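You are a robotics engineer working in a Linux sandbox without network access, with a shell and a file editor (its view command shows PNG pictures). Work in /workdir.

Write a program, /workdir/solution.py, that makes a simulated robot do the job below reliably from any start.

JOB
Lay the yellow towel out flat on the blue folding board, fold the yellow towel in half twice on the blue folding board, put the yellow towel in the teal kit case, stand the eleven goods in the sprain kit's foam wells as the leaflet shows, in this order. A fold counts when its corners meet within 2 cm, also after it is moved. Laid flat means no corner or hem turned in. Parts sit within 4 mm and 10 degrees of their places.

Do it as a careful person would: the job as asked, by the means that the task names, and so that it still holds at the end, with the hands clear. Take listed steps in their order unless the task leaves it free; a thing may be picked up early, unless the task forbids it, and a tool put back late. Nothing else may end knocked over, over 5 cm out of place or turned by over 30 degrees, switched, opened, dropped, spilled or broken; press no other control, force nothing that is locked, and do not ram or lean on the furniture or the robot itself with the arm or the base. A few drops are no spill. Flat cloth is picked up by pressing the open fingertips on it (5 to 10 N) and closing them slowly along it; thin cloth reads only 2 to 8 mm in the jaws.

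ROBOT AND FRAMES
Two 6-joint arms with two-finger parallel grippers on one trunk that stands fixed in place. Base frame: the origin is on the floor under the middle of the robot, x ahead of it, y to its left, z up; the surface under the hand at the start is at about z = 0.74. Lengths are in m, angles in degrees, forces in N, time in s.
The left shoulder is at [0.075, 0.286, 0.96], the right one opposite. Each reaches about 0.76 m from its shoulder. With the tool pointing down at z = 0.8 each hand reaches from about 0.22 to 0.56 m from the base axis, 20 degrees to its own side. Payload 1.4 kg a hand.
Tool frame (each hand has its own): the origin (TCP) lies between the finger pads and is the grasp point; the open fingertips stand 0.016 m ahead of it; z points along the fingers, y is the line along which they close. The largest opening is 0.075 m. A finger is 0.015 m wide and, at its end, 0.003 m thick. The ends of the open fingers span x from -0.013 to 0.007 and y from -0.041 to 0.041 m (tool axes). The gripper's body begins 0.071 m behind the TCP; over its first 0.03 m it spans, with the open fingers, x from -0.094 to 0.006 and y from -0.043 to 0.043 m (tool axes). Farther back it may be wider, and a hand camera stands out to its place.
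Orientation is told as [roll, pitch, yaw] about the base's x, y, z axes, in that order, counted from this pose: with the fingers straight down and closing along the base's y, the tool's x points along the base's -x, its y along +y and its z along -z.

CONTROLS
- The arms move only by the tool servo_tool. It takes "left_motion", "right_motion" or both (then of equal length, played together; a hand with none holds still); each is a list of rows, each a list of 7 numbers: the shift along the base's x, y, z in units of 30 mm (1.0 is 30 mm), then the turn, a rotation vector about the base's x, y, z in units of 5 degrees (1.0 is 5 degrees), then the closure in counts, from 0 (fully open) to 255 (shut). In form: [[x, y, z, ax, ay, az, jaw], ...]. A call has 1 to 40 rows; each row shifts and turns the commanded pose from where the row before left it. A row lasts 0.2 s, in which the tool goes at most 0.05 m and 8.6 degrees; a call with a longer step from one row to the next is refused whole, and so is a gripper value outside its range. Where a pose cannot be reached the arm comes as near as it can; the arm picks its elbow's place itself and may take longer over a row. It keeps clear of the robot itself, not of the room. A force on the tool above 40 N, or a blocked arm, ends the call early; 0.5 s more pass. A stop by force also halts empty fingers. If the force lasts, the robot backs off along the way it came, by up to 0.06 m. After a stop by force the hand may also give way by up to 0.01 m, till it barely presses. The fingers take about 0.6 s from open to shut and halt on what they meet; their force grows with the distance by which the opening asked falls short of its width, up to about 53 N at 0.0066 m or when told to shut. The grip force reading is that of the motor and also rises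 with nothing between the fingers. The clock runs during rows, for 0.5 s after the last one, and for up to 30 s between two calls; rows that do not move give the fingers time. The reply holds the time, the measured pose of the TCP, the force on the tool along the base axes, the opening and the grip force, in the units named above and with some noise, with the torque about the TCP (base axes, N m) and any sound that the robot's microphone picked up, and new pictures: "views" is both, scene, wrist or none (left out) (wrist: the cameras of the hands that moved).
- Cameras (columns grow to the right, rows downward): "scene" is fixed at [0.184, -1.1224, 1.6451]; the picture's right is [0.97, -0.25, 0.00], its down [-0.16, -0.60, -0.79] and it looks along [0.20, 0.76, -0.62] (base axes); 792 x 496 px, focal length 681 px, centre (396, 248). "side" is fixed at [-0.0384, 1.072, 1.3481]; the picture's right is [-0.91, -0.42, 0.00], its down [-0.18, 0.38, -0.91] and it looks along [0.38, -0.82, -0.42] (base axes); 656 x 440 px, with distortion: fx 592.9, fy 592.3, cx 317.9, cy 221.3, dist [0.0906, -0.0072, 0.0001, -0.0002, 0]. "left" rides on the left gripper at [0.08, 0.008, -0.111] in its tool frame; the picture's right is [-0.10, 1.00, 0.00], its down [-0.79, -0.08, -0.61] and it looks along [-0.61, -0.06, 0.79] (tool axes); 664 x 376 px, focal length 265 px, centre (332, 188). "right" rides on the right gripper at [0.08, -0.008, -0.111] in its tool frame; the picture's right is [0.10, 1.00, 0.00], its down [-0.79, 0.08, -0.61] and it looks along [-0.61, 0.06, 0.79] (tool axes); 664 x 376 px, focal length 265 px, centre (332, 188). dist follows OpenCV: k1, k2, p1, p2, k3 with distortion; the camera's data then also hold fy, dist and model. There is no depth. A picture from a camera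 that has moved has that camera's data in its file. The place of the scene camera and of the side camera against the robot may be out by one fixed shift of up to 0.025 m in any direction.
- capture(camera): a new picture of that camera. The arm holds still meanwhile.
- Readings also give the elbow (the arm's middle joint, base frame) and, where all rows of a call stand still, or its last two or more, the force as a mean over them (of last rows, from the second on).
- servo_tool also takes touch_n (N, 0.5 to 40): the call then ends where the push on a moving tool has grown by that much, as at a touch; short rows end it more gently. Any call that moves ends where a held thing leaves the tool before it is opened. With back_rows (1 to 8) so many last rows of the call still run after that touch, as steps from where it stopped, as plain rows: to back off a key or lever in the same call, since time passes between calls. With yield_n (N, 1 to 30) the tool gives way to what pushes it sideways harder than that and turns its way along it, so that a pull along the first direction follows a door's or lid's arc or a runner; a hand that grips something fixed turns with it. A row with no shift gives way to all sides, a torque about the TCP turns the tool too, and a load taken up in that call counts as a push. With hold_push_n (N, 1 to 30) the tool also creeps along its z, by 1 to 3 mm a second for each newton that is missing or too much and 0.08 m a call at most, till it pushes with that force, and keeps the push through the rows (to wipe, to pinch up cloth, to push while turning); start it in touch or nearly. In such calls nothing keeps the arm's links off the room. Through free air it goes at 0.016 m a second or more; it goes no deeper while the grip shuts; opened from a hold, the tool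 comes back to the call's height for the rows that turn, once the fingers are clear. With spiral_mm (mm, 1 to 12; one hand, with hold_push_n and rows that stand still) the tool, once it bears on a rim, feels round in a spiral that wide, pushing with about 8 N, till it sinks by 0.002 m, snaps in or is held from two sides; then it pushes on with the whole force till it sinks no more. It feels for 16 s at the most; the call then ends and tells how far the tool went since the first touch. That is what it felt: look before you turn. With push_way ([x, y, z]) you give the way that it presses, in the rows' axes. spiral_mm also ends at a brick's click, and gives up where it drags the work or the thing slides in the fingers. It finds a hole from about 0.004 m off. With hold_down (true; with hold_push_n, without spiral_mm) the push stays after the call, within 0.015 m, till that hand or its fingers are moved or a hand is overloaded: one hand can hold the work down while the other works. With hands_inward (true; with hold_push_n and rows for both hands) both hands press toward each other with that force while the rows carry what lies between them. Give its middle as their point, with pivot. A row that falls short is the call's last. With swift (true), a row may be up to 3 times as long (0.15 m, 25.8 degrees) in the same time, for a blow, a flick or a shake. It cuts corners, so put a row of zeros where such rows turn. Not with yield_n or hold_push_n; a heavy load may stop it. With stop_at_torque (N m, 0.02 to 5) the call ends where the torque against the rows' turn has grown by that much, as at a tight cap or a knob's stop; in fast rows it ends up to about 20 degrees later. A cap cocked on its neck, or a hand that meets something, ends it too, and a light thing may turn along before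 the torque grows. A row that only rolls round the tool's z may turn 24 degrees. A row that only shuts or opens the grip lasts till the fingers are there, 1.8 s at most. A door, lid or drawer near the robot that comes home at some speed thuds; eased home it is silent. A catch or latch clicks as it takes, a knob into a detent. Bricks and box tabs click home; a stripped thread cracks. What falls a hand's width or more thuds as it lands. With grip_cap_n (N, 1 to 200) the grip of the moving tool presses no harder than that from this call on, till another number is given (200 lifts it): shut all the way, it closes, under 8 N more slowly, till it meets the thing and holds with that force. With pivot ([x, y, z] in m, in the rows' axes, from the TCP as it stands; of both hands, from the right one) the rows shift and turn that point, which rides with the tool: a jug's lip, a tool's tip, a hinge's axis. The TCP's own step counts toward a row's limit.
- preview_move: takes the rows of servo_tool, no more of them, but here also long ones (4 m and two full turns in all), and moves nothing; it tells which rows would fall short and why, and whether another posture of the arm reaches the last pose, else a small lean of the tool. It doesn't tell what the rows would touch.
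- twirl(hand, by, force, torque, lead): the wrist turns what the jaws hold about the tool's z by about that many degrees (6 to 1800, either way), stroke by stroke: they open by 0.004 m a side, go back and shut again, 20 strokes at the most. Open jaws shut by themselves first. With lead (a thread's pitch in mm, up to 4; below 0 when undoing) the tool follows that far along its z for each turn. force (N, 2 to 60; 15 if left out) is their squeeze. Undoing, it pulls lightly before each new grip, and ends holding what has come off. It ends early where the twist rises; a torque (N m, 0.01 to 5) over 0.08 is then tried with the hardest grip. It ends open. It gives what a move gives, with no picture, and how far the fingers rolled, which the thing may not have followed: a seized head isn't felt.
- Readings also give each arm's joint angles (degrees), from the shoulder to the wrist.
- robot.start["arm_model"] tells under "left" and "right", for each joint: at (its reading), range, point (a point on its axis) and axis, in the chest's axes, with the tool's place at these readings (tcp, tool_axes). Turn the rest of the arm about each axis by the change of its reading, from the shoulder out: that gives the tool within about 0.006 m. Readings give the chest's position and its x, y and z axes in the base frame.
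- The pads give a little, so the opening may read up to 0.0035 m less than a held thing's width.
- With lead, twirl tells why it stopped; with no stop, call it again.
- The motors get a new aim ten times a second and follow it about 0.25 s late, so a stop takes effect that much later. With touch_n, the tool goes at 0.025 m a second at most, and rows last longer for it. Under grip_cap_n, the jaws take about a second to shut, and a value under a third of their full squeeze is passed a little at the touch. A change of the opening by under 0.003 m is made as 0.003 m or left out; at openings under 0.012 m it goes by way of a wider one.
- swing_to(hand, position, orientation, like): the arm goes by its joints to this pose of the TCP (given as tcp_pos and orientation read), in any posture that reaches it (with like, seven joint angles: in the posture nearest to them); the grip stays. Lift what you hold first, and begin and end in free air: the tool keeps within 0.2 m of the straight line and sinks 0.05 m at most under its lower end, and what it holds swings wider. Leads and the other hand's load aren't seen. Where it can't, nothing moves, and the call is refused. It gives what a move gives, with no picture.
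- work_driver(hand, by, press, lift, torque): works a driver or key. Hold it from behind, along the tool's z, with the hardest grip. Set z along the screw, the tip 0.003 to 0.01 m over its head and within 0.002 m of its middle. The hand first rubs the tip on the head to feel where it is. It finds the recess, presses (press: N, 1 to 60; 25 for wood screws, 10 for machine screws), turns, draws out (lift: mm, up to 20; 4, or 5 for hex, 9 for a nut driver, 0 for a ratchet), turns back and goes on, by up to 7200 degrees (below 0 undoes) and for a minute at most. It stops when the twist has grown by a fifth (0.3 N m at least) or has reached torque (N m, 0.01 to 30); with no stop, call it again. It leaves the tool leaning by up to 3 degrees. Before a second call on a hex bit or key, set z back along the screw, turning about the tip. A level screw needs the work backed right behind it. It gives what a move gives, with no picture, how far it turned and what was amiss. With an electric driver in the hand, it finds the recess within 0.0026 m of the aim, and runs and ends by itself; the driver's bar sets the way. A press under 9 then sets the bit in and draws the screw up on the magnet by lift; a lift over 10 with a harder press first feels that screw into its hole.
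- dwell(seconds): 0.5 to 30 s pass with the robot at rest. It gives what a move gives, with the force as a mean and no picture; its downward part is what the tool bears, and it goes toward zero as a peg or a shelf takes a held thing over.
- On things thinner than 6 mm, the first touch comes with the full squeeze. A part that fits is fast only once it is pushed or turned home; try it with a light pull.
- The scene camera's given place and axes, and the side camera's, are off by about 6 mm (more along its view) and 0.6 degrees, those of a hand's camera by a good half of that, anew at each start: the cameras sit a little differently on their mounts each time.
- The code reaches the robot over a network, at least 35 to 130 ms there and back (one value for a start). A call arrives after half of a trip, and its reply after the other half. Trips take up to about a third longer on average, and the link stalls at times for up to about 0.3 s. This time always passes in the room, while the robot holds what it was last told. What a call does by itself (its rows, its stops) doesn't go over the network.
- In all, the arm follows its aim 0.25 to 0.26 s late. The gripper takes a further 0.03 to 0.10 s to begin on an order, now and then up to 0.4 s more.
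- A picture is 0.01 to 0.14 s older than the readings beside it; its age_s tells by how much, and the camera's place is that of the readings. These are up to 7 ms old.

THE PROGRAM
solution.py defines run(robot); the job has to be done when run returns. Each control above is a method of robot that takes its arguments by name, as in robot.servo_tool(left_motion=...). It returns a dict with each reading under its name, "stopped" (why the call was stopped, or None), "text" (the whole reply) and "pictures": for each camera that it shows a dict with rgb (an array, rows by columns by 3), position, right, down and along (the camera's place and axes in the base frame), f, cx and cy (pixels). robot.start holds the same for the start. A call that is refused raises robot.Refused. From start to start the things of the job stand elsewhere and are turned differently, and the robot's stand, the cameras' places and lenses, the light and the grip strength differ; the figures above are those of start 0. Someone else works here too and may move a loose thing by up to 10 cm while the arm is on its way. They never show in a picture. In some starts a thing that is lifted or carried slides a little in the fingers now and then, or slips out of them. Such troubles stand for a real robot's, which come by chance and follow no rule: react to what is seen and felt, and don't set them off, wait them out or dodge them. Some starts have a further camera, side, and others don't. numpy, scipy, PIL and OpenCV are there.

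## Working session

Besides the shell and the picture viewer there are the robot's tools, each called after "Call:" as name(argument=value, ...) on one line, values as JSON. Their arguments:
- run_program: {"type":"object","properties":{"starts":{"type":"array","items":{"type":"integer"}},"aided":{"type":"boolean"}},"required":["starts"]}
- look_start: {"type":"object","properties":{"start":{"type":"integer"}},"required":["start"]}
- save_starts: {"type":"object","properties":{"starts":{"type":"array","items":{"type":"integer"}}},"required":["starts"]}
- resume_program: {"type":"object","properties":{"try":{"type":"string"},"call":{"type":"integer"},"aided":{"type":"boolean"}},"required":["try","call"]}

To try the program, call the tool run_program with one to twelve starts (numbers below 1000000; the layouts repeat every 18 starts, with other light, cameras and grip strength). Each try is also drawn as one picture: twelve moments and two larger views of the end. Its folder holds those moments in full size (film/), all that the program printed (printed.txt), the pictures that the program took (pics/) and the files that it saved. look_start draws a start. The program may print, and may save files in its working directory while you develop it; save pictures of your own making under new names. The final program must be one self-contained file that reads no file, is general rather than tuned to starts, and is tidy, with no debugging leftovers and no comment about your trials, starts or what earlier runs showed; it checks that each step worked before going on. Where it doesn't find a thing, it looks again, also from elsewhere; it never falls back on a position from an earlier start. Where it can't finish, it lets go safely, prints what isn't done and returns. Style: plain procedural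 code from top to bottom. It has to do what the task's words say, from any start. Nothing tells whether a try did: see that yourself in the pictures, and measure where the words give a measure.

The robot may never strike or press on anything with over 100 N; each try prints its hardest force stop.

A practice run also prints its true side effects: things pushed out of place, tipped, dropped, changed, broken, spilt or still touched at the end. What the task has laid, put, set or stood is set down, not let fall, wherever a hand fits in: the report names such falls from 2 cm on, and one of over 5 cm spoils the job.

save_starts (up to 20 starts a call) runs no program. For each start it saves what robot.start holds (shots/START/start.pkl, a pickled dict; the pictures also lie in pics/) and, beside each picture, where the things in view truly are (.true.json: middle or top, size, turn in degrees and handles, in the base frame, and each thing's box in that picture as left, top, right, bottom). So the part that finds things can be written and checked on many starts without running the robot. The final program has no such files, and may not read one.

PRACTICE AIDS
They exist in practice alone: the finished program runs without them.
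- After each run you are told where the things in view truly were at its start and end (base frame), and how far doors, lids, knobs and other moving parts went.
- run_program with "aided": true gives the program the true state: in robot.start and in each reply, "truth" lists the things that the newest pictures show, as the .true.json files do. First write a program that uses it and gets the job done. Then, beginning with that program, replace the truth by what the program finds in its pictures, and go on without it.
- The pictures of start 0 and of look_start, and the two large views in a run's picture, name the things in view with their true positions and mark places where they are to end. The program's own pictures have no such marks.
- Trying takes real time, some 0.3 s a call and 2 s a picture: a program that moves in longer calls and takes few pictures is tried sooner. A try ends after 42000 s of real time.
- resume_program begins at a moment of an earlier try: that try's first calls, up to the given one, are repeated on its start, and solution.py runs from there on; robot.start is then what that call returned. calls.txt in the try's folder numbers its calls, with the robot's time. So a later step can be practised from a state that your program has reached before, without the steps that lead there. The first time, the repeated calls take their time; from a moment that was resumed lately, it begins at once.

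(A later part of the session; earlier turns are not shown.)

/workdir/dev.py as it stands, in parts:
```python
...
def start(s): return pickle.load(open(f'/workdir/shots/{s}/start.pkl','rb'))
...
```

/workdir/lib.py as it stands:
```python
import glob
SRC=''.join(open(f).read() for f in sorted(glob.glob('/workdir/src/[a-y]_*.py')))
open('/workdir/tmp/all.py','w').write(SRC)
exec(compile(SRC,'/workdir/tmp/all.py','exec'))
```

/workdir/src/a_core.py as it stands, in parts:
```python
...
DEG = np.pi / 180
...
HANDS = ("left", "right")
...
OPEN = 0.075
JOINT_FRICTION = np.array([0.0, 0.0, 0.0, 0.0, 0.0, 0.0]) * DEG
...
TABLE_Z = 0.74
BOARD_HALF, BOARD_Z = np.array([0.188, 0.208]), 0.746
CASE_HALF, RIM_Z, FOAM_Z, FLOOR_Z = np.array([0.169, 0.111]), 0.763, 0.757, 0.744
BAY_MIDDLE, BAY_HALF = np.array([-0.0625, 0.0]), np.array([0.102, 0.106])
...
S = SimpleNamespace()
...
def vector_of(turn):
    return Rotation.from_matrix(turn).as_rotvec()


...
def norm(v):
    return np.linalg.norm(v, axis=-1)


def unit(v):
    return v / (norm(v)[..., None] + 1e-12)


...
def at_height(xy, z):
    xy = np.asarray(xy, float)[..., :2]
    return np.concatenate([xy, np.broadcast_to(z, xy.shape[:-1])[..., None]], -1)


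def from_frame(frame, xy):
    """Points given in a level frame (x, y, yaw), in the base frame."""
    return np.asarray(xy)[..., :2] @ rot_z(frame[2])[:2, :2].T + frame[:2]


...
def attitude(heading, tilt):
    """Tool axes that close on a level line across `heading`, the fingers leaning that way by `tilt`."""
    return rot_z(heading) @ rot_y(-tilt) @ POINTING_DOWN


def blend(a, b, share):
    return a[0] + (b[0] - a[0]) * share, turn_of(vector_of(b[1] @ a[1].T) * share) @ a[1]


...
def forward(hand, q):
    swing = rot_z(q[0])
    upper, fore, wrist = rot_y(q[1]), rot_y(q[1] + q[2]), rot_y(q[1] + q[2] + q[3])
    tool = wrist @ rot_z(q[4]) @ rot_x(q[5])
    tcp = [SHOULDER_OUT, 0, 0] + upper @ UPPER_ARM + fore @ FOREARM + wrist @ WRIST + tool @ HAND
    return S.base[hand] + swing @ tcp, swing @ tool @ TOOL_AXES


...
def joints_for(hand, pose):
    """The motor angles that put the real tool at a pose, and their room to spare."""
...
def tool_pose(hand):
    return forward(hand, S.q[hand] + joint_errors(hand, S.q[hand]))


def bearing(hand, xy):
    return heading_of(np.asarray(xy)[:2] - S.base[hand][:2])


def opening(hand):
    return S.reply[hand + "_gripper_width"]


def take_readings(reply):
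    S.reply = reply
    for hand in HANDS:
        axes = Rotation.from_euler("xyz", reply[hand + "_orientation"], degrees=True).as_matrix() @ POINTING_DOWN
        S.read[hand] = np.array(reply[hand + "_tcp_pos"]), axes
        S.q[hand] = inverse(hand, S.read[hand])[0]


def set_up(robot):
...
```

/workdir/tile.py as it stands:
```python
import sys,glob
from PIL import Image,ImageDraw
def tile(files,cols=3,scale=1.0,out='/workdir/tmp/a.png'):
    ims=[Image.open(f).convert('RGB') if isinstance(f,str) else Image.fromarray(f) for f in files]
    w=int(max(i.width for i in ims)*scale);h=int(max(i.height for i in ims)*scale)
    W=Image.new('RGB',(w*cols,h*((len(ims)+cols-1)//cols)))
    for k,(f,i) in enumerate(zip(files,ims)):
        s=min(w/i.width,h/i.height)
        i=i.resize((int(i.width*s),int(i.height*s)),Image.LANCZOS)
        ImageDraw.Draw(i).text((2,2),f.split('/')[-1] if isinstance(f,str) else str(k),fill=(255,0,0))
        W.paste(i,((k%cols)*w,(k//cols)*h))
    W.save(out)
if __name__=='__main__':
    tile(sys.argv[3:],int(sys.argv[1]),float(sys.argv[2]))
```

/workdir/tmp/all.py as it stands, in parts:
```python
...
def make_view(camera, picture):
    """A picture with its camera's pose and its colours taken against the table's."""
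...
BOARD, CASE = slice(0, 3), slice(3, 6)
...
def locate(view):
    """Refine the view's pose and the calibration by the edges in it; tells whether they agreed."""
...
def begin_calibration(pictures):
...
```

```bash
cd /workdir; python3 - <<'E'
p='src/a_core.py';s=open(p).read()
s=s.replace("np.array([0.169, 0.111]), 0.763, 0.757, 0.744","np.array([0.168, 0.110]), 0.763, 0.7575, 0.744").replace("np.array([0.188, 0.208]), 0.746","np.array([0.1883, 0.2083]), 0.746")
s=s.replace("0.1355","0.135").replace("0.0765","0.076").replace("-0.0790","-0.0787").replace("0.0915","0.0911").replace("0.0615","0.0611").replace("-0.0570","-0.0568").replace("-0.0880","-0.0878")
open(p,'w').write(s)
E
cat > src/c_move.py <<'E'


# ------------------------------------------------------------------------------------------------ motion

def jaw_count(width):
    return float(np.clip(255 * (1 - width / OPEN), 0, 255))


def rows_for(hand, path, widths):
    """Rows that lead the motors along a path of joint angles, aiming ahead by the joints' friction."""
    play, q = S.play[hand], S.q[hand]
    pose, rows = forward(hand, q + JOINT_FRICTION * play), []
    for goal, width in zip(path, widths):
        play = np.clip(play + (goal - q) / (0.05 * DEG), -1, 1)
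        q, last, pose = goal, pose, forward(hand, goal + JOINT_FRICTION * play)
        rows.append([*(pose[0] - last[0]) / 0.03, *vector_of(pose[1] @ last[1].T) / (5 * DEG), jaw_count(width)])
    return np.array(rows), play


def split_rows(rows):
    """The same motion, with every row that is too long for one step cut into parts."""
    sizes = np.max([np.maximum(norm(r[:, :3]) / 1.6, norm(r[:, 3:6]) / 1.65) for r in rows.values()], 0)
    parts = np.maximum(np.ceil(sizes), 1).astype(int)
    return {hand: np.repeat(r / np.c_[np.tile(parts[:, None], 6), np.ones(len(r))], parts, 0)
            for hand, r in rows.items()}


def send(rows, **options):
    """Play rows for one hand or both; gives the reason if they were stopped."""
    rows = split_rows(rows)
    for first in range(0, len(next(iter(rows.values()))), 40):
        motions = {hand + "_motion": r[first:first + 40].tolist() for hand, r in rows.items()}
        take_readings(S.robot.servo_tool(**motions, **options))
        if S.reply["stopped"]:
            break
    return S.reply["stopped"]


def follow(paths, widths=None, **options):
    """Move one hand or both along paths of joint angles, with the openings that go with them."""
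    rows = {}
    for hand, path in paths.items():
        width = np.broadcast_to(S.jaw[hand] if widths is None else widths[hand], len(path))
        rows[hand], S.play[hand] = rows_for(hand, path, width)
        S.jaw[hand] = width[-1]
    return send(rows, **options)


def steps_between(a, b, stride):
    return max(1, int(np.ceil(max(norm(b[0] - a[0]), 0.3 * norm(vector_of(b[1] @ a[1].T))) / stride)))


def glide(plans, stride=0.03, widths=None, **options):
    """Move one hand or both in straight lines through their poses, `stride` at most in each row."""
    now = {hand: tool_pose(hand) for hand in plans}
    paths = {hand: [] for hand in plans}
    legs = list(zip(*plans.values()))
    for poses, leg_stride in zip(legs, np.broadcast_to(stride, len(legs))):
        count = max(steps_between(now[hand], pose, leg_stride) for hand, pose in zip(plans, poses))
        for hand, pose in zip(plans, poses):
            shares = np.arange(1, count + 1) / count
            paths[hand] += [joints_for(hand, blend(now[hand], pose, share))[0] for share in shares]
            now[hand] = pose
    return follow(paths, widths, **options)


def swing(poses, widths=None):
    """Move one hand or both through free air, each joint evenly."""
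    goals = {hand: joints_for(hand, pose)[0] for hand, pose in poses.items()}
    count = max(steps_between(tool_pose(hand), pose, 0.04) for hand, pose in poses.items())
    return follow({hand: np.linspace(S.q[hand], q, count + 1)[1:] for hand, q in goals.items()}, widths)


def hold_still(hand, widths, **options):
    """Change the opening, row by row, without moving the hand."""
    S.jaw[hand] = widths[-1]
    return send({hand: np.array([[0, 0, 0, 0, 0, 0, jaw_count(width)] for width in widths])}, **options)


def look(camera):
    view = make_view(camera, S.robot.capture(camera=camera)["pictures"][camera])
    locate(view)
    if camera in HANDS:
        S.slack[camera] = view.slack[:6]
    return view
E
cat > harness.py <<'E'
import pickle,time,json
class Rec:
    """dev only: logs calls"""
    def __init__(s,robot):
        s.r=robot;s.start=robot.start;s.Refused=robot.Refused;s.n=0;s.f=open('log.pkl','wb');pickle.dump(('start',{},robot.start),s.f);s.t0=time.time();s.truth=robot.start.get('truth')
    def __getattr__(s,name):
        def call(**kw):
            r=getattr(s.r,name)(**kw);s.n+=1
            q=dict(r);q['real']=time.time()-s.t0
            if r.get('truth'): s.truth=r['truth']
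            pickle.dump((name,kw,q),s.f);s.f.flush()
            if r.get('stopped'): print('   call',s.n,'stopped:',r['stopped'])
            return r
        return call
def readlog(path):
    out=[]
    with open(path,'rb') as f:
        while True:
            try: out.append(pickle.load(f))
            except EOFError: return out
E
cat > solution.py <<'E'
import sys;sys.path.insert(0,'/workdir')
from lib import *
from harness import *
np.set_printoptions(precision=3,suppress=True,linewidth=200)
def tw(robot):
    robot.capture(camera='scene');t=[t for t in robot.truth if 'towel' in t['name']][0];print('   towel',robot.n,S.reply['clock'],round(time.time()-robot.t0),{k:t[k] for k in t if k not in('name','box','corners')});return np.array(t['own_corners'])
def pose_at(hand,xyz,dyaw=0,tilt=0):
    for t in np.arange(tilt,75,5):
        p=(np.array(xyz,float),attitude(bearing(hand,xyz)+dyaw*DEG,t*DEG))
        if joints_for(hand,p)[1]>4*DEG: return p
    raise Exception(f'no reach {hand} {xyz}')
def run(robot):
    robot=Rec(robot);set_up(robot);begin_calibration(robot.start['pictures'])
    B=S.x[BOARD][:2];K=from_frame(S.x[CASE],[.1,0])
    Lp=[((*B+[-.05,-.05],1.0),0,0),((*B+[-.05,.08],.98),-50,0),((*B+[.05,-.1],.9),50,0),((*K+[-.0,.03],.87),0,10),((*K+[-.0,.03],.85),35,35),((*B+[-.1,-.1],.88),-30,0),((*B+[.1,0],.87),-70,0),((*B+[-.1,0],1.1),0,15)]
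    Rp=[((.36,-.25,1.0),20,0),((*K+[-.04,-.02],.92),0,0),((*K+[.0,0],.86),-30,20),((*K+[.03,0],.85),10,45),((*K+[-.03,-.1],.88),50,0),((*K+[-.05,.1],.9),-20,20),((*K+[-.08,0],.86),-40,0),((.3,-.25,1.05),20,10)]
    for h,Ps in(('right',Rp),('left',Lp)):
        for p,y,t in Ps:
            g=pose_at(h,p,y,t);swing({h:g});v=look(h);print(h,v.located,v.agree.ravel(),((tool_pose(h)[0]-g[0])*1000).round(1))
    print(S.x[:6],S.x[6:24]/DEG,S.x[24:42]/DEG,time.time()-robot.t0)
    pickle.dump({k:v for k,v in S.__dict__.items() if k!='robot'},open('state.pkl','wb'));print('state at',robot.n)
    c=tw(robot);tb=[t for t in robot.truth if 'board' in t['name']][0]['top']
    off=S.x[BOARD][:2]-tb[:2];h='left'
    mid=c.mean(0);xy=c[2,:2]+off+0.012*unit(mid[:2]-c[2,:2])
    g=pose_at(h,(*xy,.83));swing({h:g},{h:.06});look(h)
    glide({h:[(at_height(xy,BOARD_Z+.022),g[1])]},.015);print(tool_pose(h)[0])
    hold_still(h,[.06]*5+list(np.linspace(.06,0,8))+[0],hold_push_n=7);print(S.reply['text'],tool_pose(h)[0]);look(h);tw(robot)
    B=S.x[BOARD][:2]
    glide({h:[(at_height(xy,.85),g[1]),pose_at(h,(*B+[0,.05],1.12))]},.025);print(opening(h));tw(robot);robot.capture(camera='side');look(h)
    glide({h:[pose_at(h,(*B+[0,-.05],.88)),pose_at(h,(*B+[0,-.19],.775))]},.02);tw(robot)
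    hold_still(h,[.04,.04]);glide({h:[pose_at(h,(*B+[0,-.2],.85)),pose_at(h,(*B+[-.05,0],1.0))]});tw(robot);look(h)
E
```

```text
(no output)
```

Call:
run_program(starts=[0,3,8,10], aided=true)

```text
start 0: the program ran to its end; ended at 59 s after 49 calls; force stops 0; side effects: none; picture: runs/003_start0/film.png
truly, at the start (base frame, m): yellow towel middle [0.484, 0.161, 0.764], its own corners [[0.491, 0.249, 0.749], [0.431, 0.143, 0.748], [0.468, 0.025, 0.749], [0.57, 0.229, 0.75]], 35% lying open; blue folding board top [0.455, 0.2, 0.746], turned -90.0 degrees; teal kit case top [0.385, -0.151, 0.744], turned -89.0 degrees; teal kit case middle [0.447, -0.149, 0.752], turned -89.0 degrees; beige crepe bandage middle [0.335, -0.411, 0.765], turned -124.0 degrees; beige crepe bandage middle [0.637, -0.318, 0.765], turned -33.0 degrees; blue spray can middle [0.465, -0.419, 0.785], turned 43.0 degrees; green balm jar middle [0.61, -0.478, 0.76], turned 62.0 degrees; white strapping roll middle [0.647, -0.413, 0.752], turned 93.0 degrees; white strapping roll middle [0.44, -0.511, 0.752], turned 53.0 degrees; red plaster box middle [0.462, -0.343, 0.767], turned -37.0 degrees; pink saline vial middle [0.474, -0.294, 0.766], turned -7.0 degrees; pink saline vial middle [0.349, -0.358, 0.766], turned -178.0 degrees; pink saline vial middle [0.577, -0.366, 0.766], turned 151.0 degrees; pink saline vial middle [0.313, -0.471, 0.766], turned 5.0 degrees
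truly, at the end (base frame, m): yellow towel middle [0.457, 0.184, 0.762], its own corners [[0.511, 0.238, 0.749], [0.374, 0.259, 0.749], [0.429, 0.007, 0.762], [0.507, 0.278, 0.794]], 35% lying open; blue folding board top [0.455, 0.2, 0.746], turned -90.0 degrees; teal kit case top [0.385, -0.151, 0.744], turned -89.0 degrees; teal kit case middle [0.447, -0.149, 0.752], turned -89.0 degrees; beige crepe bandage middle [0.335, -0.411, 0.765], turned -124.0 degrees; beige crepe bandage middle [0.637, -0.318, 0.765], turned -33.0 degrees; blue spray can middle [0.465, -0.419, 0.785], turned 43.0 degrees; green balm jar middle [0.61, -0.478, 0.76], turned 62.0 degrees; white strapping roll middle [0.647, -0.413, 0.752], turned 93.0 degrees; white strapping roll middle [0.44, -0.511, 0.752], turned 53.0 degrees; red plaster box middle [0.462, -0.343, 0.767], turned -37.0 degrees; pink saline vial middle [0.474, -0.294, 0.766], turned -7.0 degrees; pink saline vial middle [0.349, -0.358, 0.766], turned -178.0 degrees; pink saline vial middle [0.577, -0.366, 0.766], turned 151.0 degrees; pink saline vial middle [0.313, -0.471, 0.766], turned 5.0 degrees
 [-14.6   5.2  11. ]
left True [  0   0  22  24 161 165] [ 4.3  7.2 -2.7]
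left True [  7   9  18  21 125 126] [  5.9 -11.    5.5]
left True [34 34  0  0 13 22] [  7.1  -3.4 -15.9]
left True [ 45  47  30  30 195 207] [ 6.9  8.6 26.2]
left True [ 62  62  26  26 200 220] [ -3.1  -6.1 -20.1]
[ 0.473  0.203  0.01   0.469 -0.146  0.032] [ 0.33  -0.605  0.978 -4.999  0.147 -0.048 -0.688  0.286 -0.1   -0.049  0.24  -0.348 -0.175 -0.076  0.246  0.074  0.031  0.4  ] [ 0.038  0.073 -0.31  -4.513  0.63   4.931  0.333 -0.273  0.108  0.012 -0.151  0.265 -0.039 -0.132  0.074 -0.107  0.072  0.388] 152.69369554519653
state at 32
   towel 33 36.4 154 {'centre': [0.484, 0.161, 0.764], 'top_z': 0.798, 'own_corners': [[0.491, 0.249, 0.749], [0.431, 0.143, 0.748], [0.468, 0.025, 0.749], [0.57, 0.229, 0.75]], 'lies_open': 0.35}
[0.496 0.03  0.781]
clock: 45.2
left_tcp_pos: [0.4916, 0.036, 0.7614]
left_orientation: [1.1, -9.4, -31.2]
left_force: [-7.6, 5.6, 9.0]
left_mean force: [-3.61, 2.58, 4.21]
left_moment: [0.0, -0.03, -0.09]
left_gripper_width: 0.0034
left_finger_force: 53.0
left_joint angles: [31.8, 67.7, 0.0, 48.6, 54.4, 91.2, 0.6]
left_elbow: [0.2852, 0.1611, 1.0599]
right_tcp_pos: [0.2762, -0.2617, 1.0342]
right_orientation: [-2.6, -7.6, 34.4]
right_force: [2.2, 0.2, 1.6]
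right_mean force: [2.1, 1.18, 1.36]
right_moment: [-0.03, -0.05, -0.06]
right_gripper_width: 0.075
right_finger_force: 0.1
right_joint angles: [13.9, -8.5, 0.0, 99.3, 81.3, 89.7, -20.4]
right_elbow: [0.0411, -0.3051, 1.221]
left joints allow a turn about the tool's z of: [120.0, -120.0]
chest position: [-0.0002, -0.0002, 0.9601]
chest axes: [[1.0, 0.0, 0.0002], [0.0, 1.0, 0.0], [-0.0002, 0.0, 1.0]] [0.505 0.028 0.76 ]
   towel 39 45.2 221 {'centre': [0.483, 0.157, 0.763], 'top_z': 0.796, 'own_corners': [[0.491, 0.249, 0.749], [0.43, 0.143, 0.748], [0.485, 0.03, 0.748], [0.573, 0.233, 0.751]], 'lies_open': 0.35}
0.0032
   towel 41 49.7 271 {'centre': [0.461, 0.261, 0.875], 'top_z': 1.075, 'own_corners': [[0.508, 0.246, 0.749], [0.389, 0.242, 0.822], [0.458, 0.253, 1.061], [0.446, 0.324, 0.821]], 'lies_open': 0.13}
   towel 45 54.6 338 {'centre': [0.456, 0.183, 0.765], 'top_z': 0.803, 'own_corners': [[0.511, 0.238, 0.749], [0.374, 0.26, 0.749], [0.441, 0.025, 0.783], [0.51, 0.273, 0.801]], 'lies_open': 0.35}
   towel 48 58.8 365 {'centre': [0.457, 0.184, 0.762], 'top_z': 0.795, 'own_corners': [[0.511, 0.238, 0.749], [0.374, 0.259, 0.749], [0.429, 0.007, 0.762], [0.507, 0.278, 0.794]], 'lies_open': 0.35}

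start 3: the program ran to its end; ended at 57 s after 49 calls; force stops 0; side effects: none; picture: runs/003_start3/film.png
truly, at the start (base frame, m): yellow towel middle [0.337, 0.341, 0.763], its own corners [[0.314, 0.432, 0.749], [0.291, 0.312, 0.748], [0.392, 0.185, 0.749], [0.41, 0.408, 0.749]], 43% lying open; blue folding board top [0.355, 0.35, 0.746], turned -90.0 degrees; teal kit case top [0.257, 0.024, 0.744], turned -89.0 degrees; teal kit case middle [0.319, 0.025, 0.752], turned -89.0 degrees; beige crepe bandage middle [0.177, -0.277, 0.765], turned 18.0 degrees; beige crepe bandage middle [0.466, -0.339, 0.765], turned 82.0 degrees; blue spray can middle [0.368, -0.284, 0.785], turned -136.0 degrees; green balm jar middle [0.306, -0.375, 0.76], turned -137.0 degrees; white strapping roll middle [0.456, -0.27, 0.752], turned 60.0 degrees; white strapping roll middle [0.324, -0.145, 0.752], turned 154.0 degrees; red plaster box middle [0.433, -0.204, 0.767], turned -81.0 degrees; pink saline vial middle [0.319, -0.212, 0.766], turned 92.0 degrees; pink saline vial middle [0.515, -0.24, 0.766], turned 150.0 degrees; pink saline vial middle [0.556, -0.28, 0.766], turned -105.0 degrees; pink saline vial middle [0.399, -0.372, 0.766], turned -7.0 degrees
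truly, at the end (base frame, m): yellow towel middle [0.33, 0.31, 0.762], its own corners [[0.329, 0.443, 0.749], [0.31, 0.297, 0.749], [0.351, 0.142, 0.749], [0.378, 0.322, 0.75]], 39% lying open; blue folding board top [0.355, 0.35, 0.746], turned -90.0 degrees; teal kit case top [0.257, 0.024, 0.744], turned -89.0 degrees; teal kit case middle [0.319, 0.025, 0.752], turned -89.0 degrees; beige crepe bandage middle [0.177, -0.277, 0.765], turned 18.0 degrees; beige crepe bandage middle [0.466, -0.339, 0.765], turned 82.0 degrees; blue spray can middle [0.368, -0.284, 0.785], turned -136.0 degrees; green balm jar middle [0.306, -0.375, 0.76], turned -137.0 degrees; white strapping roll middle [0.456, -0.27, 0.752], turned 60.0 degrees; white strapping roll middle [0.324, -0.145, 0.752], turned 154.0 degrees; red plaster box middle [0.433, -0.204, 0.767], turned -81.0 degrees; pink saline vial middle [0.319, -0.212, 0.766], turned 92.0 degrees; pink saline vial middle [0.515, -0.24, 0.766], turned 150.0 degrees; pink saline vial middle [0.556, -0.28, 0.766], turned -105.0 degrees; pink saline vial middle [0.399, -0.372, 0.766], turned -7.0 degrees
 [36 36  9  9 48 49] [-4.9 11.9  5.7]
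left True [ 11  14  22  22 183 186] [7.1 7.5 0.6]
left True [ 18  18  20  20 210 213] [ -1.9   2.6 -21.2]
left True [ 20  20  22  22 111 126] [27.3 -7.8 15.1]
left True [18 18 16 16  7  9] [-11.6  -1.2   1.1]
left True [ 50  50  19  19 181 189] [5.  4.6 4.6]
[0.354 0.347 0.008 0.321 0.022 0.028] [ 0.415 -0.168 -0.452  1.018 -0.905  1.235 -0.475 -0.1   -0.013 -0.001  0.058 -0.021 -0.072  0.015  0.093 -0.106 -0.114  0.018] [-0.109  0.573 -0.813 -0.32  -0.015 -7.138 -0.086 -0.327 -0.025 -0.021 -0.112  0.164 -0.113  0.014  0.084 -0.087 -0.042 -0.047] 143.1483654975891
state at 32
   towel 33 34.1 145 {'centre': [0.337, 0.341, 0.763], 'top_z': 0.801, 'own_corners': [[0.314, 0.432, 0.749], [0.291, 0.312, 0.748], [0.392, 0.185, 0.749], [0.41, 0.408, 0.749]], 'lies_open': 0.43}
[0.388 0.19  0.771]
clock: 43.1
left_tcp_pos: [0.3934, 0.1954, 0.7634]
left_orientation: [2.6, -1.3, -16.2]
left_force: [0.0, 0.0, 10.6]
left_mean force: [-0.07, 0.13, 8.58]
left_moment: [-0.02, -0.1, 0.01]
left_gripper_width: 0.0034
left_finger_force: 52.0
left_joint angles: [18.4, 40.4, 0.0, 101.8, 36.6, 92.7, 2.2]
left_elbow: [0.2409, 0.2402, 1.1609]
right_tcp_pos: [0.3016, -0.2379, 1.0605]
right_orientation: [3.9, -11.1, 22.2]
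right_force: [2.0, 1.3, 1.6]
right_mean force: [2.2, 1.21, 1.82]
right_moment: [-0.05, -0.07, -0.02]
right_gripper_width: 0.0749
right_finger_force: 0.1
right_joint angles: [12.3, -2.1, 0.0, 87.2, 84.7, 84.2, -9.8]
right_elbow: [0.0701, -0.2982, 1.224]
left joints allow a turn about the tool's z of: [120.0, -120.0]
chest position: [-0.0001, 0.0, 0.9601]
chest axes: [[1.0, 0.0, 0.0002], [0.0, 1.0, 0.0001], [-0.0002, -0.0001, 1.0]] [0.393 0.197 0.767]
   towel 39 43.1 220 {'centre': [0.339, 0.335, 0.762], 'top_z': 0.801, 'own_corners': [[0.314, 0.432, 0.749], [0.29, 0.312, 0.748], [0.391, 0.199, 0.747], [0.414, 0.398, 0.749]], 'lies_open': 0.44}
0.0031
   towel 41 47.4 268 {'centre': [0.353, 0.41, 0.884], 'top_z': 1.084, 'own_corners': [[0.326, 0.441, 0.749], [0.347, 0.382, 0.823], [0.36, 0.398, 1.073], [0.418, 0.365, 0.825]], 'lies_open': 0.12}
   towel 45 52.5 330 {'centre': [0.33, 0.309, 0.763], 'top_z': 0.801, 'own_corners': [[0.329, 0.443, 0.749], [0.31, 0.297, 0.749], [0.339, 0.16, 0.769], [0.378, 0.322, 0.75]], 'lies_open': 0.38}
   towel 48 57.1 360 {'centre': [0.33, 0.31, 0.762], 'top_z': 0.799, 'own_corners': [[0.329, 0.443, 0.749], [0.31, 0.297, 0.749], [0.351, 0.142, 0.749], [0.378, 0.322, 0.75]], 'lies_open': 0.39}

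start 8: the program ran to its end; ended at 57 s after 49 calls; force stops 0; side effects: none; picture: runs/003_start8/film.png
truly, at the start (base frame, m): yellow towel middle [0.353, 0.254, 0.764], its own corners [[0.352, 0.348, 0.749], [0.3, 0.232, 0.749], [0.345, 0.116, 0.749], [0.429, 0.313, 0.749]], 34% lying open; blue folding board top [0.355, 0.25, 0.746], turned -90.0 degrees; teal kit case top [0.275, -0.091, 0.744], turned -89.0 degrees; teal kit case middle [0.337, -0.09, 0.752], turned -89.0 degrees; beige crepe bandage middle [0.226, -0.282, 0.765], turned -110.0 degrees; beige crepe bandage middle [0.297, -0.349, 0.765], turned -16.0 degrees; blue spray can middle [0.568, -0.32, 0.785], turned -39.0 degrees; green balm jar middle [0.461, -0.493, 0.76], turned 81.0 degrees; white strapping roll middle [0.334, -0.453, 0.752], turned 60.0 degrees; white strapping roll middle [0.401, -0.396, 0.752], turned 0.0 degrees; red plaster box middle [0.465, -0.293, 0.767], turned 28.0 degrees; pink saline vial middle [0.318, -0.246, 0.766], turned -135.0 degrees; pink saline vial middle [0.4, -0.255, 0.766], turned 14.0 degrees; pink saline vial middle [0.528, -0.235, 0.766], turned 1.0 degrees; pink saline vial middle [0.25, -0.485, 0.766], turned 96.0 degrees
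truly, at the end (base frame, m): yellow towel middle [0.347, 0.207, 0.759], its own corners [[0.358, 0.339, 0.749], [0.369, 0.18, 0.749], [0.351, 0.033, 0.744], [0.384, 0.187, 0.749]], 45% lying open; blue folding board top [0.355, 0.25, 0.746], turned -90.0 degrees; teal kit case top [0.275, -0.091, 0.744], turned -89.0 degrees; teal kit case middle [0.337, -0.09, 0.752], turned -89.0 degrees; beige crepe bandage middle [0.226, -0.282, 0.765], turned -110.0 degrees; beige crepe bandage middle [0.297, -0.349, 0.765], turned -16.0 degrees; blue spray can middle [0.568, -0.32, 0.785], turned -39.0 degrees; green balm jar middle [0.461, -0.493, 0.76], turned 81.0 degrees; white strapping roll middle [0.334, -0.453, 0.752], turned 60.0 degrees; white strapping roll middle [0.401, -0.396, 0.752], turned 0.0 degrees; red plaster box middle [0.465, -0.293, 0.767], turned 28.0 degrees; pink saline vial middle [0.318, -0.246, 0.766], turned -135.0 degrees; pink saline vial middle [0.4, -0.255, 0.766], turned 14.0 degrees; pink saline vial middle [0.528, -0.235, 0.766], turned 1.0 degrees; pink saline vial middle [0.25, -0.485, 0.766], turned 96.0 degrees
 114 132] [-6.2  6.8  5.6]
left False [  0   0   5  15  12 148] [16.9 -7.7  6.4]
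left True [  0   0  20  22 196 200] [-12.7  13.  -13.8]
left True [  0   0   3   3  92 111] [ 6.5 -8.  11.9]
left True [ 0  8 13 13 34 58] [-4.6  3.9  6.8]
left True [ 46  55  29  32 173 220] [ 3.2  5.5 16.3]
[ 0.34   0.257  0.021  0.326 -0.081  0.042] [-0.231 -1.508 -0.716  5.242  3.663  2.14   0.27   0.244  0.073 -0.184 -0.15   0.713  0.063 -0.132 -0.408  0.304  0.276  0.425] [ 1.367  0.196 -0.07   0.608 -0.648  1.856  0.121 -0.213 -0.039 -0.345  0.192  0.014 -0.102  0.007  0.     0.03  -0.012  0.228] 147.87656354904175
state at 32
   towel 33 34.6 149 {'centre': [0.353, 0.254, 0.764], 'top_z': 0.799, 'own_corners': [[0.352, 0.348, 0.749], [0.3, 0.232, 0.749], [0.345, 0.116, 0.749], [0.429, 0.313, 0.749]], 'lies_open': 0.34}
[0.331 0.132 0.775]
clock: 42.9
left_tcp_pos: [0.3403, 0.1184, 0.7627]
left_orientation: [-2.9, -3.6, -28.3]
left_force: [0.1, 0.5, 9.8]
left_mean force: [-0.47, 0.89, 8.54]
left_moment: [0.16, 0.07, 0.02]
left_gripper_width: 0.0029
left_finger_force: 48.9
left_joint angles: [31.2, 35.9, 0.0, 109.9, 30.5, 87.3, 2.9]
left_elbow: [0.209, 0.2089, 1.1741]
right_tcp_pos: [0.3022, -0.2571, 1.0415]
right_orientation: [-2.1, -9.1, 31.3]
right_force: [1.0, 1.6, 0.8]
right_mean force: [1.85, 1.06, 1.18]
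right_moment: [-0.04, -0.08, -0.06]
right_gripper_width: 0.0749
right_finger_force: 0.0
right_joint angles: [12.7, -3.6, 0.0, 93.1, 81.2, 89.1, -18.4]
right_elbow: [0.0628, -0.2991, 1.2231]
left joints allow a turn about the tool's z of: [120.0, -120.0]
chest position: [-0.0001, -0.0001, 0.9599]
chest axes: [[1.0, 0.0, 0.0001], [0.0, 1.0, 0.0], [-0.0001, 0.0, 1.0]] [0.336 0.136 0.773]
   towel 39 42.9 219 {'centre': [0.351, 0.25, 0.764], 'top_z': 0.797, 'own_corners': [[0.352, 0.348, 0.749], [0.3, 0.232, 0.749], [0.355, 0.124, 0.749], [0.429, 0.313, 0.749]], 'lies_open': 0.34}
0.0029
   towel 41 47.1 274 {'centre': [0.388, 0.31, 0.888], 'top_z': 1.083, 'own_corners': [[0.358, 0.346, 0.749], [0.439, 0.268, 0.829], [0.379, 0.294, 1.072], [0.49, 0.299, 0.837]], 'lies_open': 0.15}
   towel 45 52.2 340 {'centre': [0.347, 0.206, 0.76], 'top_z': 0.785, 'own_corners': [[0.358, 0.339, 0.749], [0.369, 0.179, 0.749], [0.35, 0.057, 0.761], [0.384, 0.187, 0.749]], 'lies_open': 0.43}
   towel 48 56.6 371 {'centre': [0.347, 0.207, 0.759], 'top_z': 0.785, 'own_corners': [[0.358, 0.339, 0.749], [0.369, 0.18, 0.749], [0.351, 0.033, 0.744], [0.384, 0.187, 0.749]], 'lies_open': 0.45}

start 10: the program ran to its end; ended at 62 s after 49 calls; force stops 0; side effects: none; picture: runs/003_start10/film.png
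truly, at the start (base frame, m): yellow towel middle [0.434, 0.375, 0.764], its own corners [[0.446, 0.458, 0.749], [0.378, 0.359, 0.748], [0.427, 0.231, 0.765], [0.513, 0.412, 0.75]], 40% lying open; blue folding board top [0.455, 0.35, 0.746], turned -90.0 degrees; teal kit case top [0.391, 0.009, 0.744], turned -92.0 degrees; teal kit case middle [0.453, 0.007, 0.752], turned -92.0 degrees; beige crepe bandage middle [0.329, -0.176, 0.765], turned -111.0 degrees; beige crepe bandage middle [0.737, -0.314, 0.765], turned -101.0 degrees; blue spray can middle [0.495, -0.386, 0.785], turned 24.0 degrees; green balm jar middle [0.537, -0.314, 0.76], turned -156.0 degrees; white strapping roll middle [0.42, -0.219, 0.752], turned -122.0 degrees; white strapping roll middle [0.343, -0.346, 0.752], turned 118.0 degrees; red plaster box middle [0.573, -0.155, 0.767], turned -109.0 degrees; pink saline vial middle [0.486, -0.174, 0.766], turned -161.0 degrees; pink saline vial middle [0.58, -0.253, 0.766], turned -77.0 degrees; pink saline vial middle [0.398, -0.281, 0.766], turned -13.0 degrees; pink saline vial middle [0.597, -0.301, 0.766], turned 36.0 degrees
truly, at the end (base frame, m): yellow towel middle [0.451, 0.317, 0.761], its own corners [[0.464, 0.433, 0.749], [0.464, 0.276, 0.749], [0.438, 0.139, 0.761], [0.539, 0.287, 0.749]], 39% lying open; blue folding board top [0.455, 0.35, 0.746], turned -90.0 degrees; teal kit case top [0.391, 0.009, 0.744], turned -92.0 degrees; teal kit case middle [0.453, 0.007, 0.752], turned -92.0 degrees; beige crepe bandage middle [0.329, -0.176, 0.765], turned -111.0 degrees; beige crepe bandage middle [0.737, -0.314, 0.765], turned -101.0 degrees; blue spray can middle [0.495, -0.386, 0.785], turned 24.0 degrees; green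 balm jar middle [0.537, -0.314, 0.76], turned -156.0 degrees; white strapping roll middle [0.42, -0.219, 0.752], turned -122.0 degrees; white strapping roll middle [0.343, -0.346, 0.752], turned 118.0 degrees; red plaster box middle [0.573, -0.155, 0.767], turned -109.0 degrees; pink saline vial middle [0.486, -0.174, 0.766], turned -161.0 degrees; pink saline vial middle [0.58, -0.253, 0.766], turned -77.0 degrees; pink saline vial middle [0.398, -0.281, 0.766], turned -13.0 degrees; pink saline vial middle [0.597, -0.301, 0.766], turned 36.0 degrees
  8  8 58 71] [-10.6  11.2   6.6]
left True [  8   9  23  25 183 191] [1.2 1.9 0.4]
left True [ 22  22  15  22 200 215] [  1.4   1.5 -26.5]
left True [ 21  23  20  20 122 140] [20.2 -7.4 18. ]
left True [42 42 22 22 34 45] [-9.5 -4.8  8.7]
left True [ 63  63  24  24 198 220] [8.  4.6 1.3]
[ 0.452  0.351  0.019  0.457  0.009 -0.02 ] [ 1.103 -0.154  0.179  0.415 -0.868 -2.848 -0.236  0.048 -0.032 -0.341 -0.     0.224 -0.135 -0.043  0.028 -0.109 -0.043  0.016] [ 1.247 -0.386  0.385 -1.999 -0.232 -5.274  0.395 -0.19  -0.12   0.188  0.158  0.055 -0.071 -0.194  0.272 -0.336  0.04   0.058] 151.85309767723083
state at 32
   towel 33 35.3 153 {'centre': [0.434, 0.375, 0.764], 'top_z': 0.808, 'own_corners': [[0.446, 0.458, 0.749], [0.378, 0.359, 0.748], [0.427, 0.231, 0.765], [0.513, 0.412, 0.75]], 'lies_open': 0.4}
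[0.431 0.243 0.77 ]
clock: 48.4
left_tcp_pos: [0.4374, 0.247, 0.7635]
left_orientation: [3.4, -1.8, -11.8]
left_force: [-1.2, 1.5, 9.6]
left_mean force: [-1.08, 0.98, 8.99]
left_moment: [0.04, -0.07, 0.01]
left_gripper_width: 0.008
left_finger_force: 5.6
left_joint angles: [9.7, 45.3, 0.0, 92.4, 40.4, 93.3, -2.1]
left_elbow: [0.2649, 0.2649, 1.146]
right_tcp_pos: [0.2982, -0.2579, 1.0669]
right_orientation: [2.0, -14.7, 21.2]
right_force: [0.8, 1.5, 0.6]
right_mean force: [1.4, 0.77, 1.3]
right_moment: [-0.02, -0.04, -0.05]
right_gripper_width: 0.075
right_finger_force: 0.1
right_joint angles: [8.7, -6.7, 0.0, 90.0, 82.7, 84.9, -12.1]
right_elbow: [0.049, -0.302, 1.222]
left joints allow a turn about the tool's z of: [120.0, -120.0]
chest position: [-0.0001, -0.0001, 0.9601]
chest axes: [[1.0, 0.0, 0.0002], [0.0, 1.0, 0.0001], [-0.0002, -0.0001, 1.0]] [0.436 0.25  0.765]
   towel 39 48.4 282 {'centre': [0.434, 0.372, 0.763], 'top_z': 0.807, 'own_corners': [[0.446, 0.458, 0.749], [0.378, 0.359, 0.748], [0.436, 0.248, 0.749], [0.513, 0.412, 0.75]], 'lies_open': 0.41}
0.0038
   towel 41 52.5 326 {'centre': [0.487, 0.405, 0.905], 'top_z': 1.096, 'own_corners': [[0.482, 0.453, 0.749], [0.497, 0.367, 0.834], [0.458, 0.39, 1.075], [0.495, 0.358, 0.848]], 'lies_open': 0.12}
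   towel 45 57.5 388 {'centre': [0.451, 0.316, 0.762], 'top_z': 0.79, 'own_corners': [[0.464, 0.433, 0.749], [0.463, 0.276, 0.749], [0.44, 0.166, 0.775], [0.538, 0.286, 0.749]], 'lies_open': 0.38}
   towel 48 61.7 414 {'centre': [0.451, 0.317, 0.761], 'top_z': 0.79, 'own_corners': [[0.464, 0.433, 0.749], [0.464, 0.276, 0.749], [0.438, 0.139, 0.761], [0.539, 0.287, 0.749]], 'lies_open': 0.39}
```

```bash
cd /workdir; ls -la --time-style=full-iso runs/003_start*/solution.py runs/003_start*/film.png | cut -c30-; ls runs/003_start3/pics/*.png | tail -12; python3 tile.py 4 0.55 $(ls runs/003_start3/pics/*.png | tail -9 | grep -v xx) $(ls runs/003_start8/pics/*.png | tail -3)
```

```text
134 1970-01-01 00:00:00.000000000 +0000 runs/003_start0/film.png
412 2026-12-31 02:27:40.607419439 +0000 runs/003_start0/solution.py
451 1970-01-01 00:00:00.000000000 +0000 runs/003_start10/film.png
412 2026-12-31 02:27:39.914444138 +0000 runs/003_start10/solution.py
727 1970-01-01 00:00:00.000000000 +0000 runs/003_start3/film.png
412 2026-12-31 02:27:41.951325202 +0000 runs/003_start3/solution.py
250 1970-01-01 00:00:00.000000000 +0000 runs/003_start8/film.png
412 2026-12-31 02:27:40.794286460 +0000 runs/003_start8/solution.py
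runs/003_start3/pics/035_left.png
runs/003_start3/pics/037_left.png
runs/003_start3/pics/038_scene.png
runs/003_start3/pics/040_left.png
runs/003_start3/pics/044_left.png
runs/003_start3/pics/045_scene.png
runs/003_start3/pics/047_scene.png
runs/003_start3/pics/048_side.png
runs/003_start3/pics/049_left.png
runs/003_start3/pics/052_scene.png
runs/003_start3/pics/055_scene.png
runs/003_start3/pics/056_left.png
```

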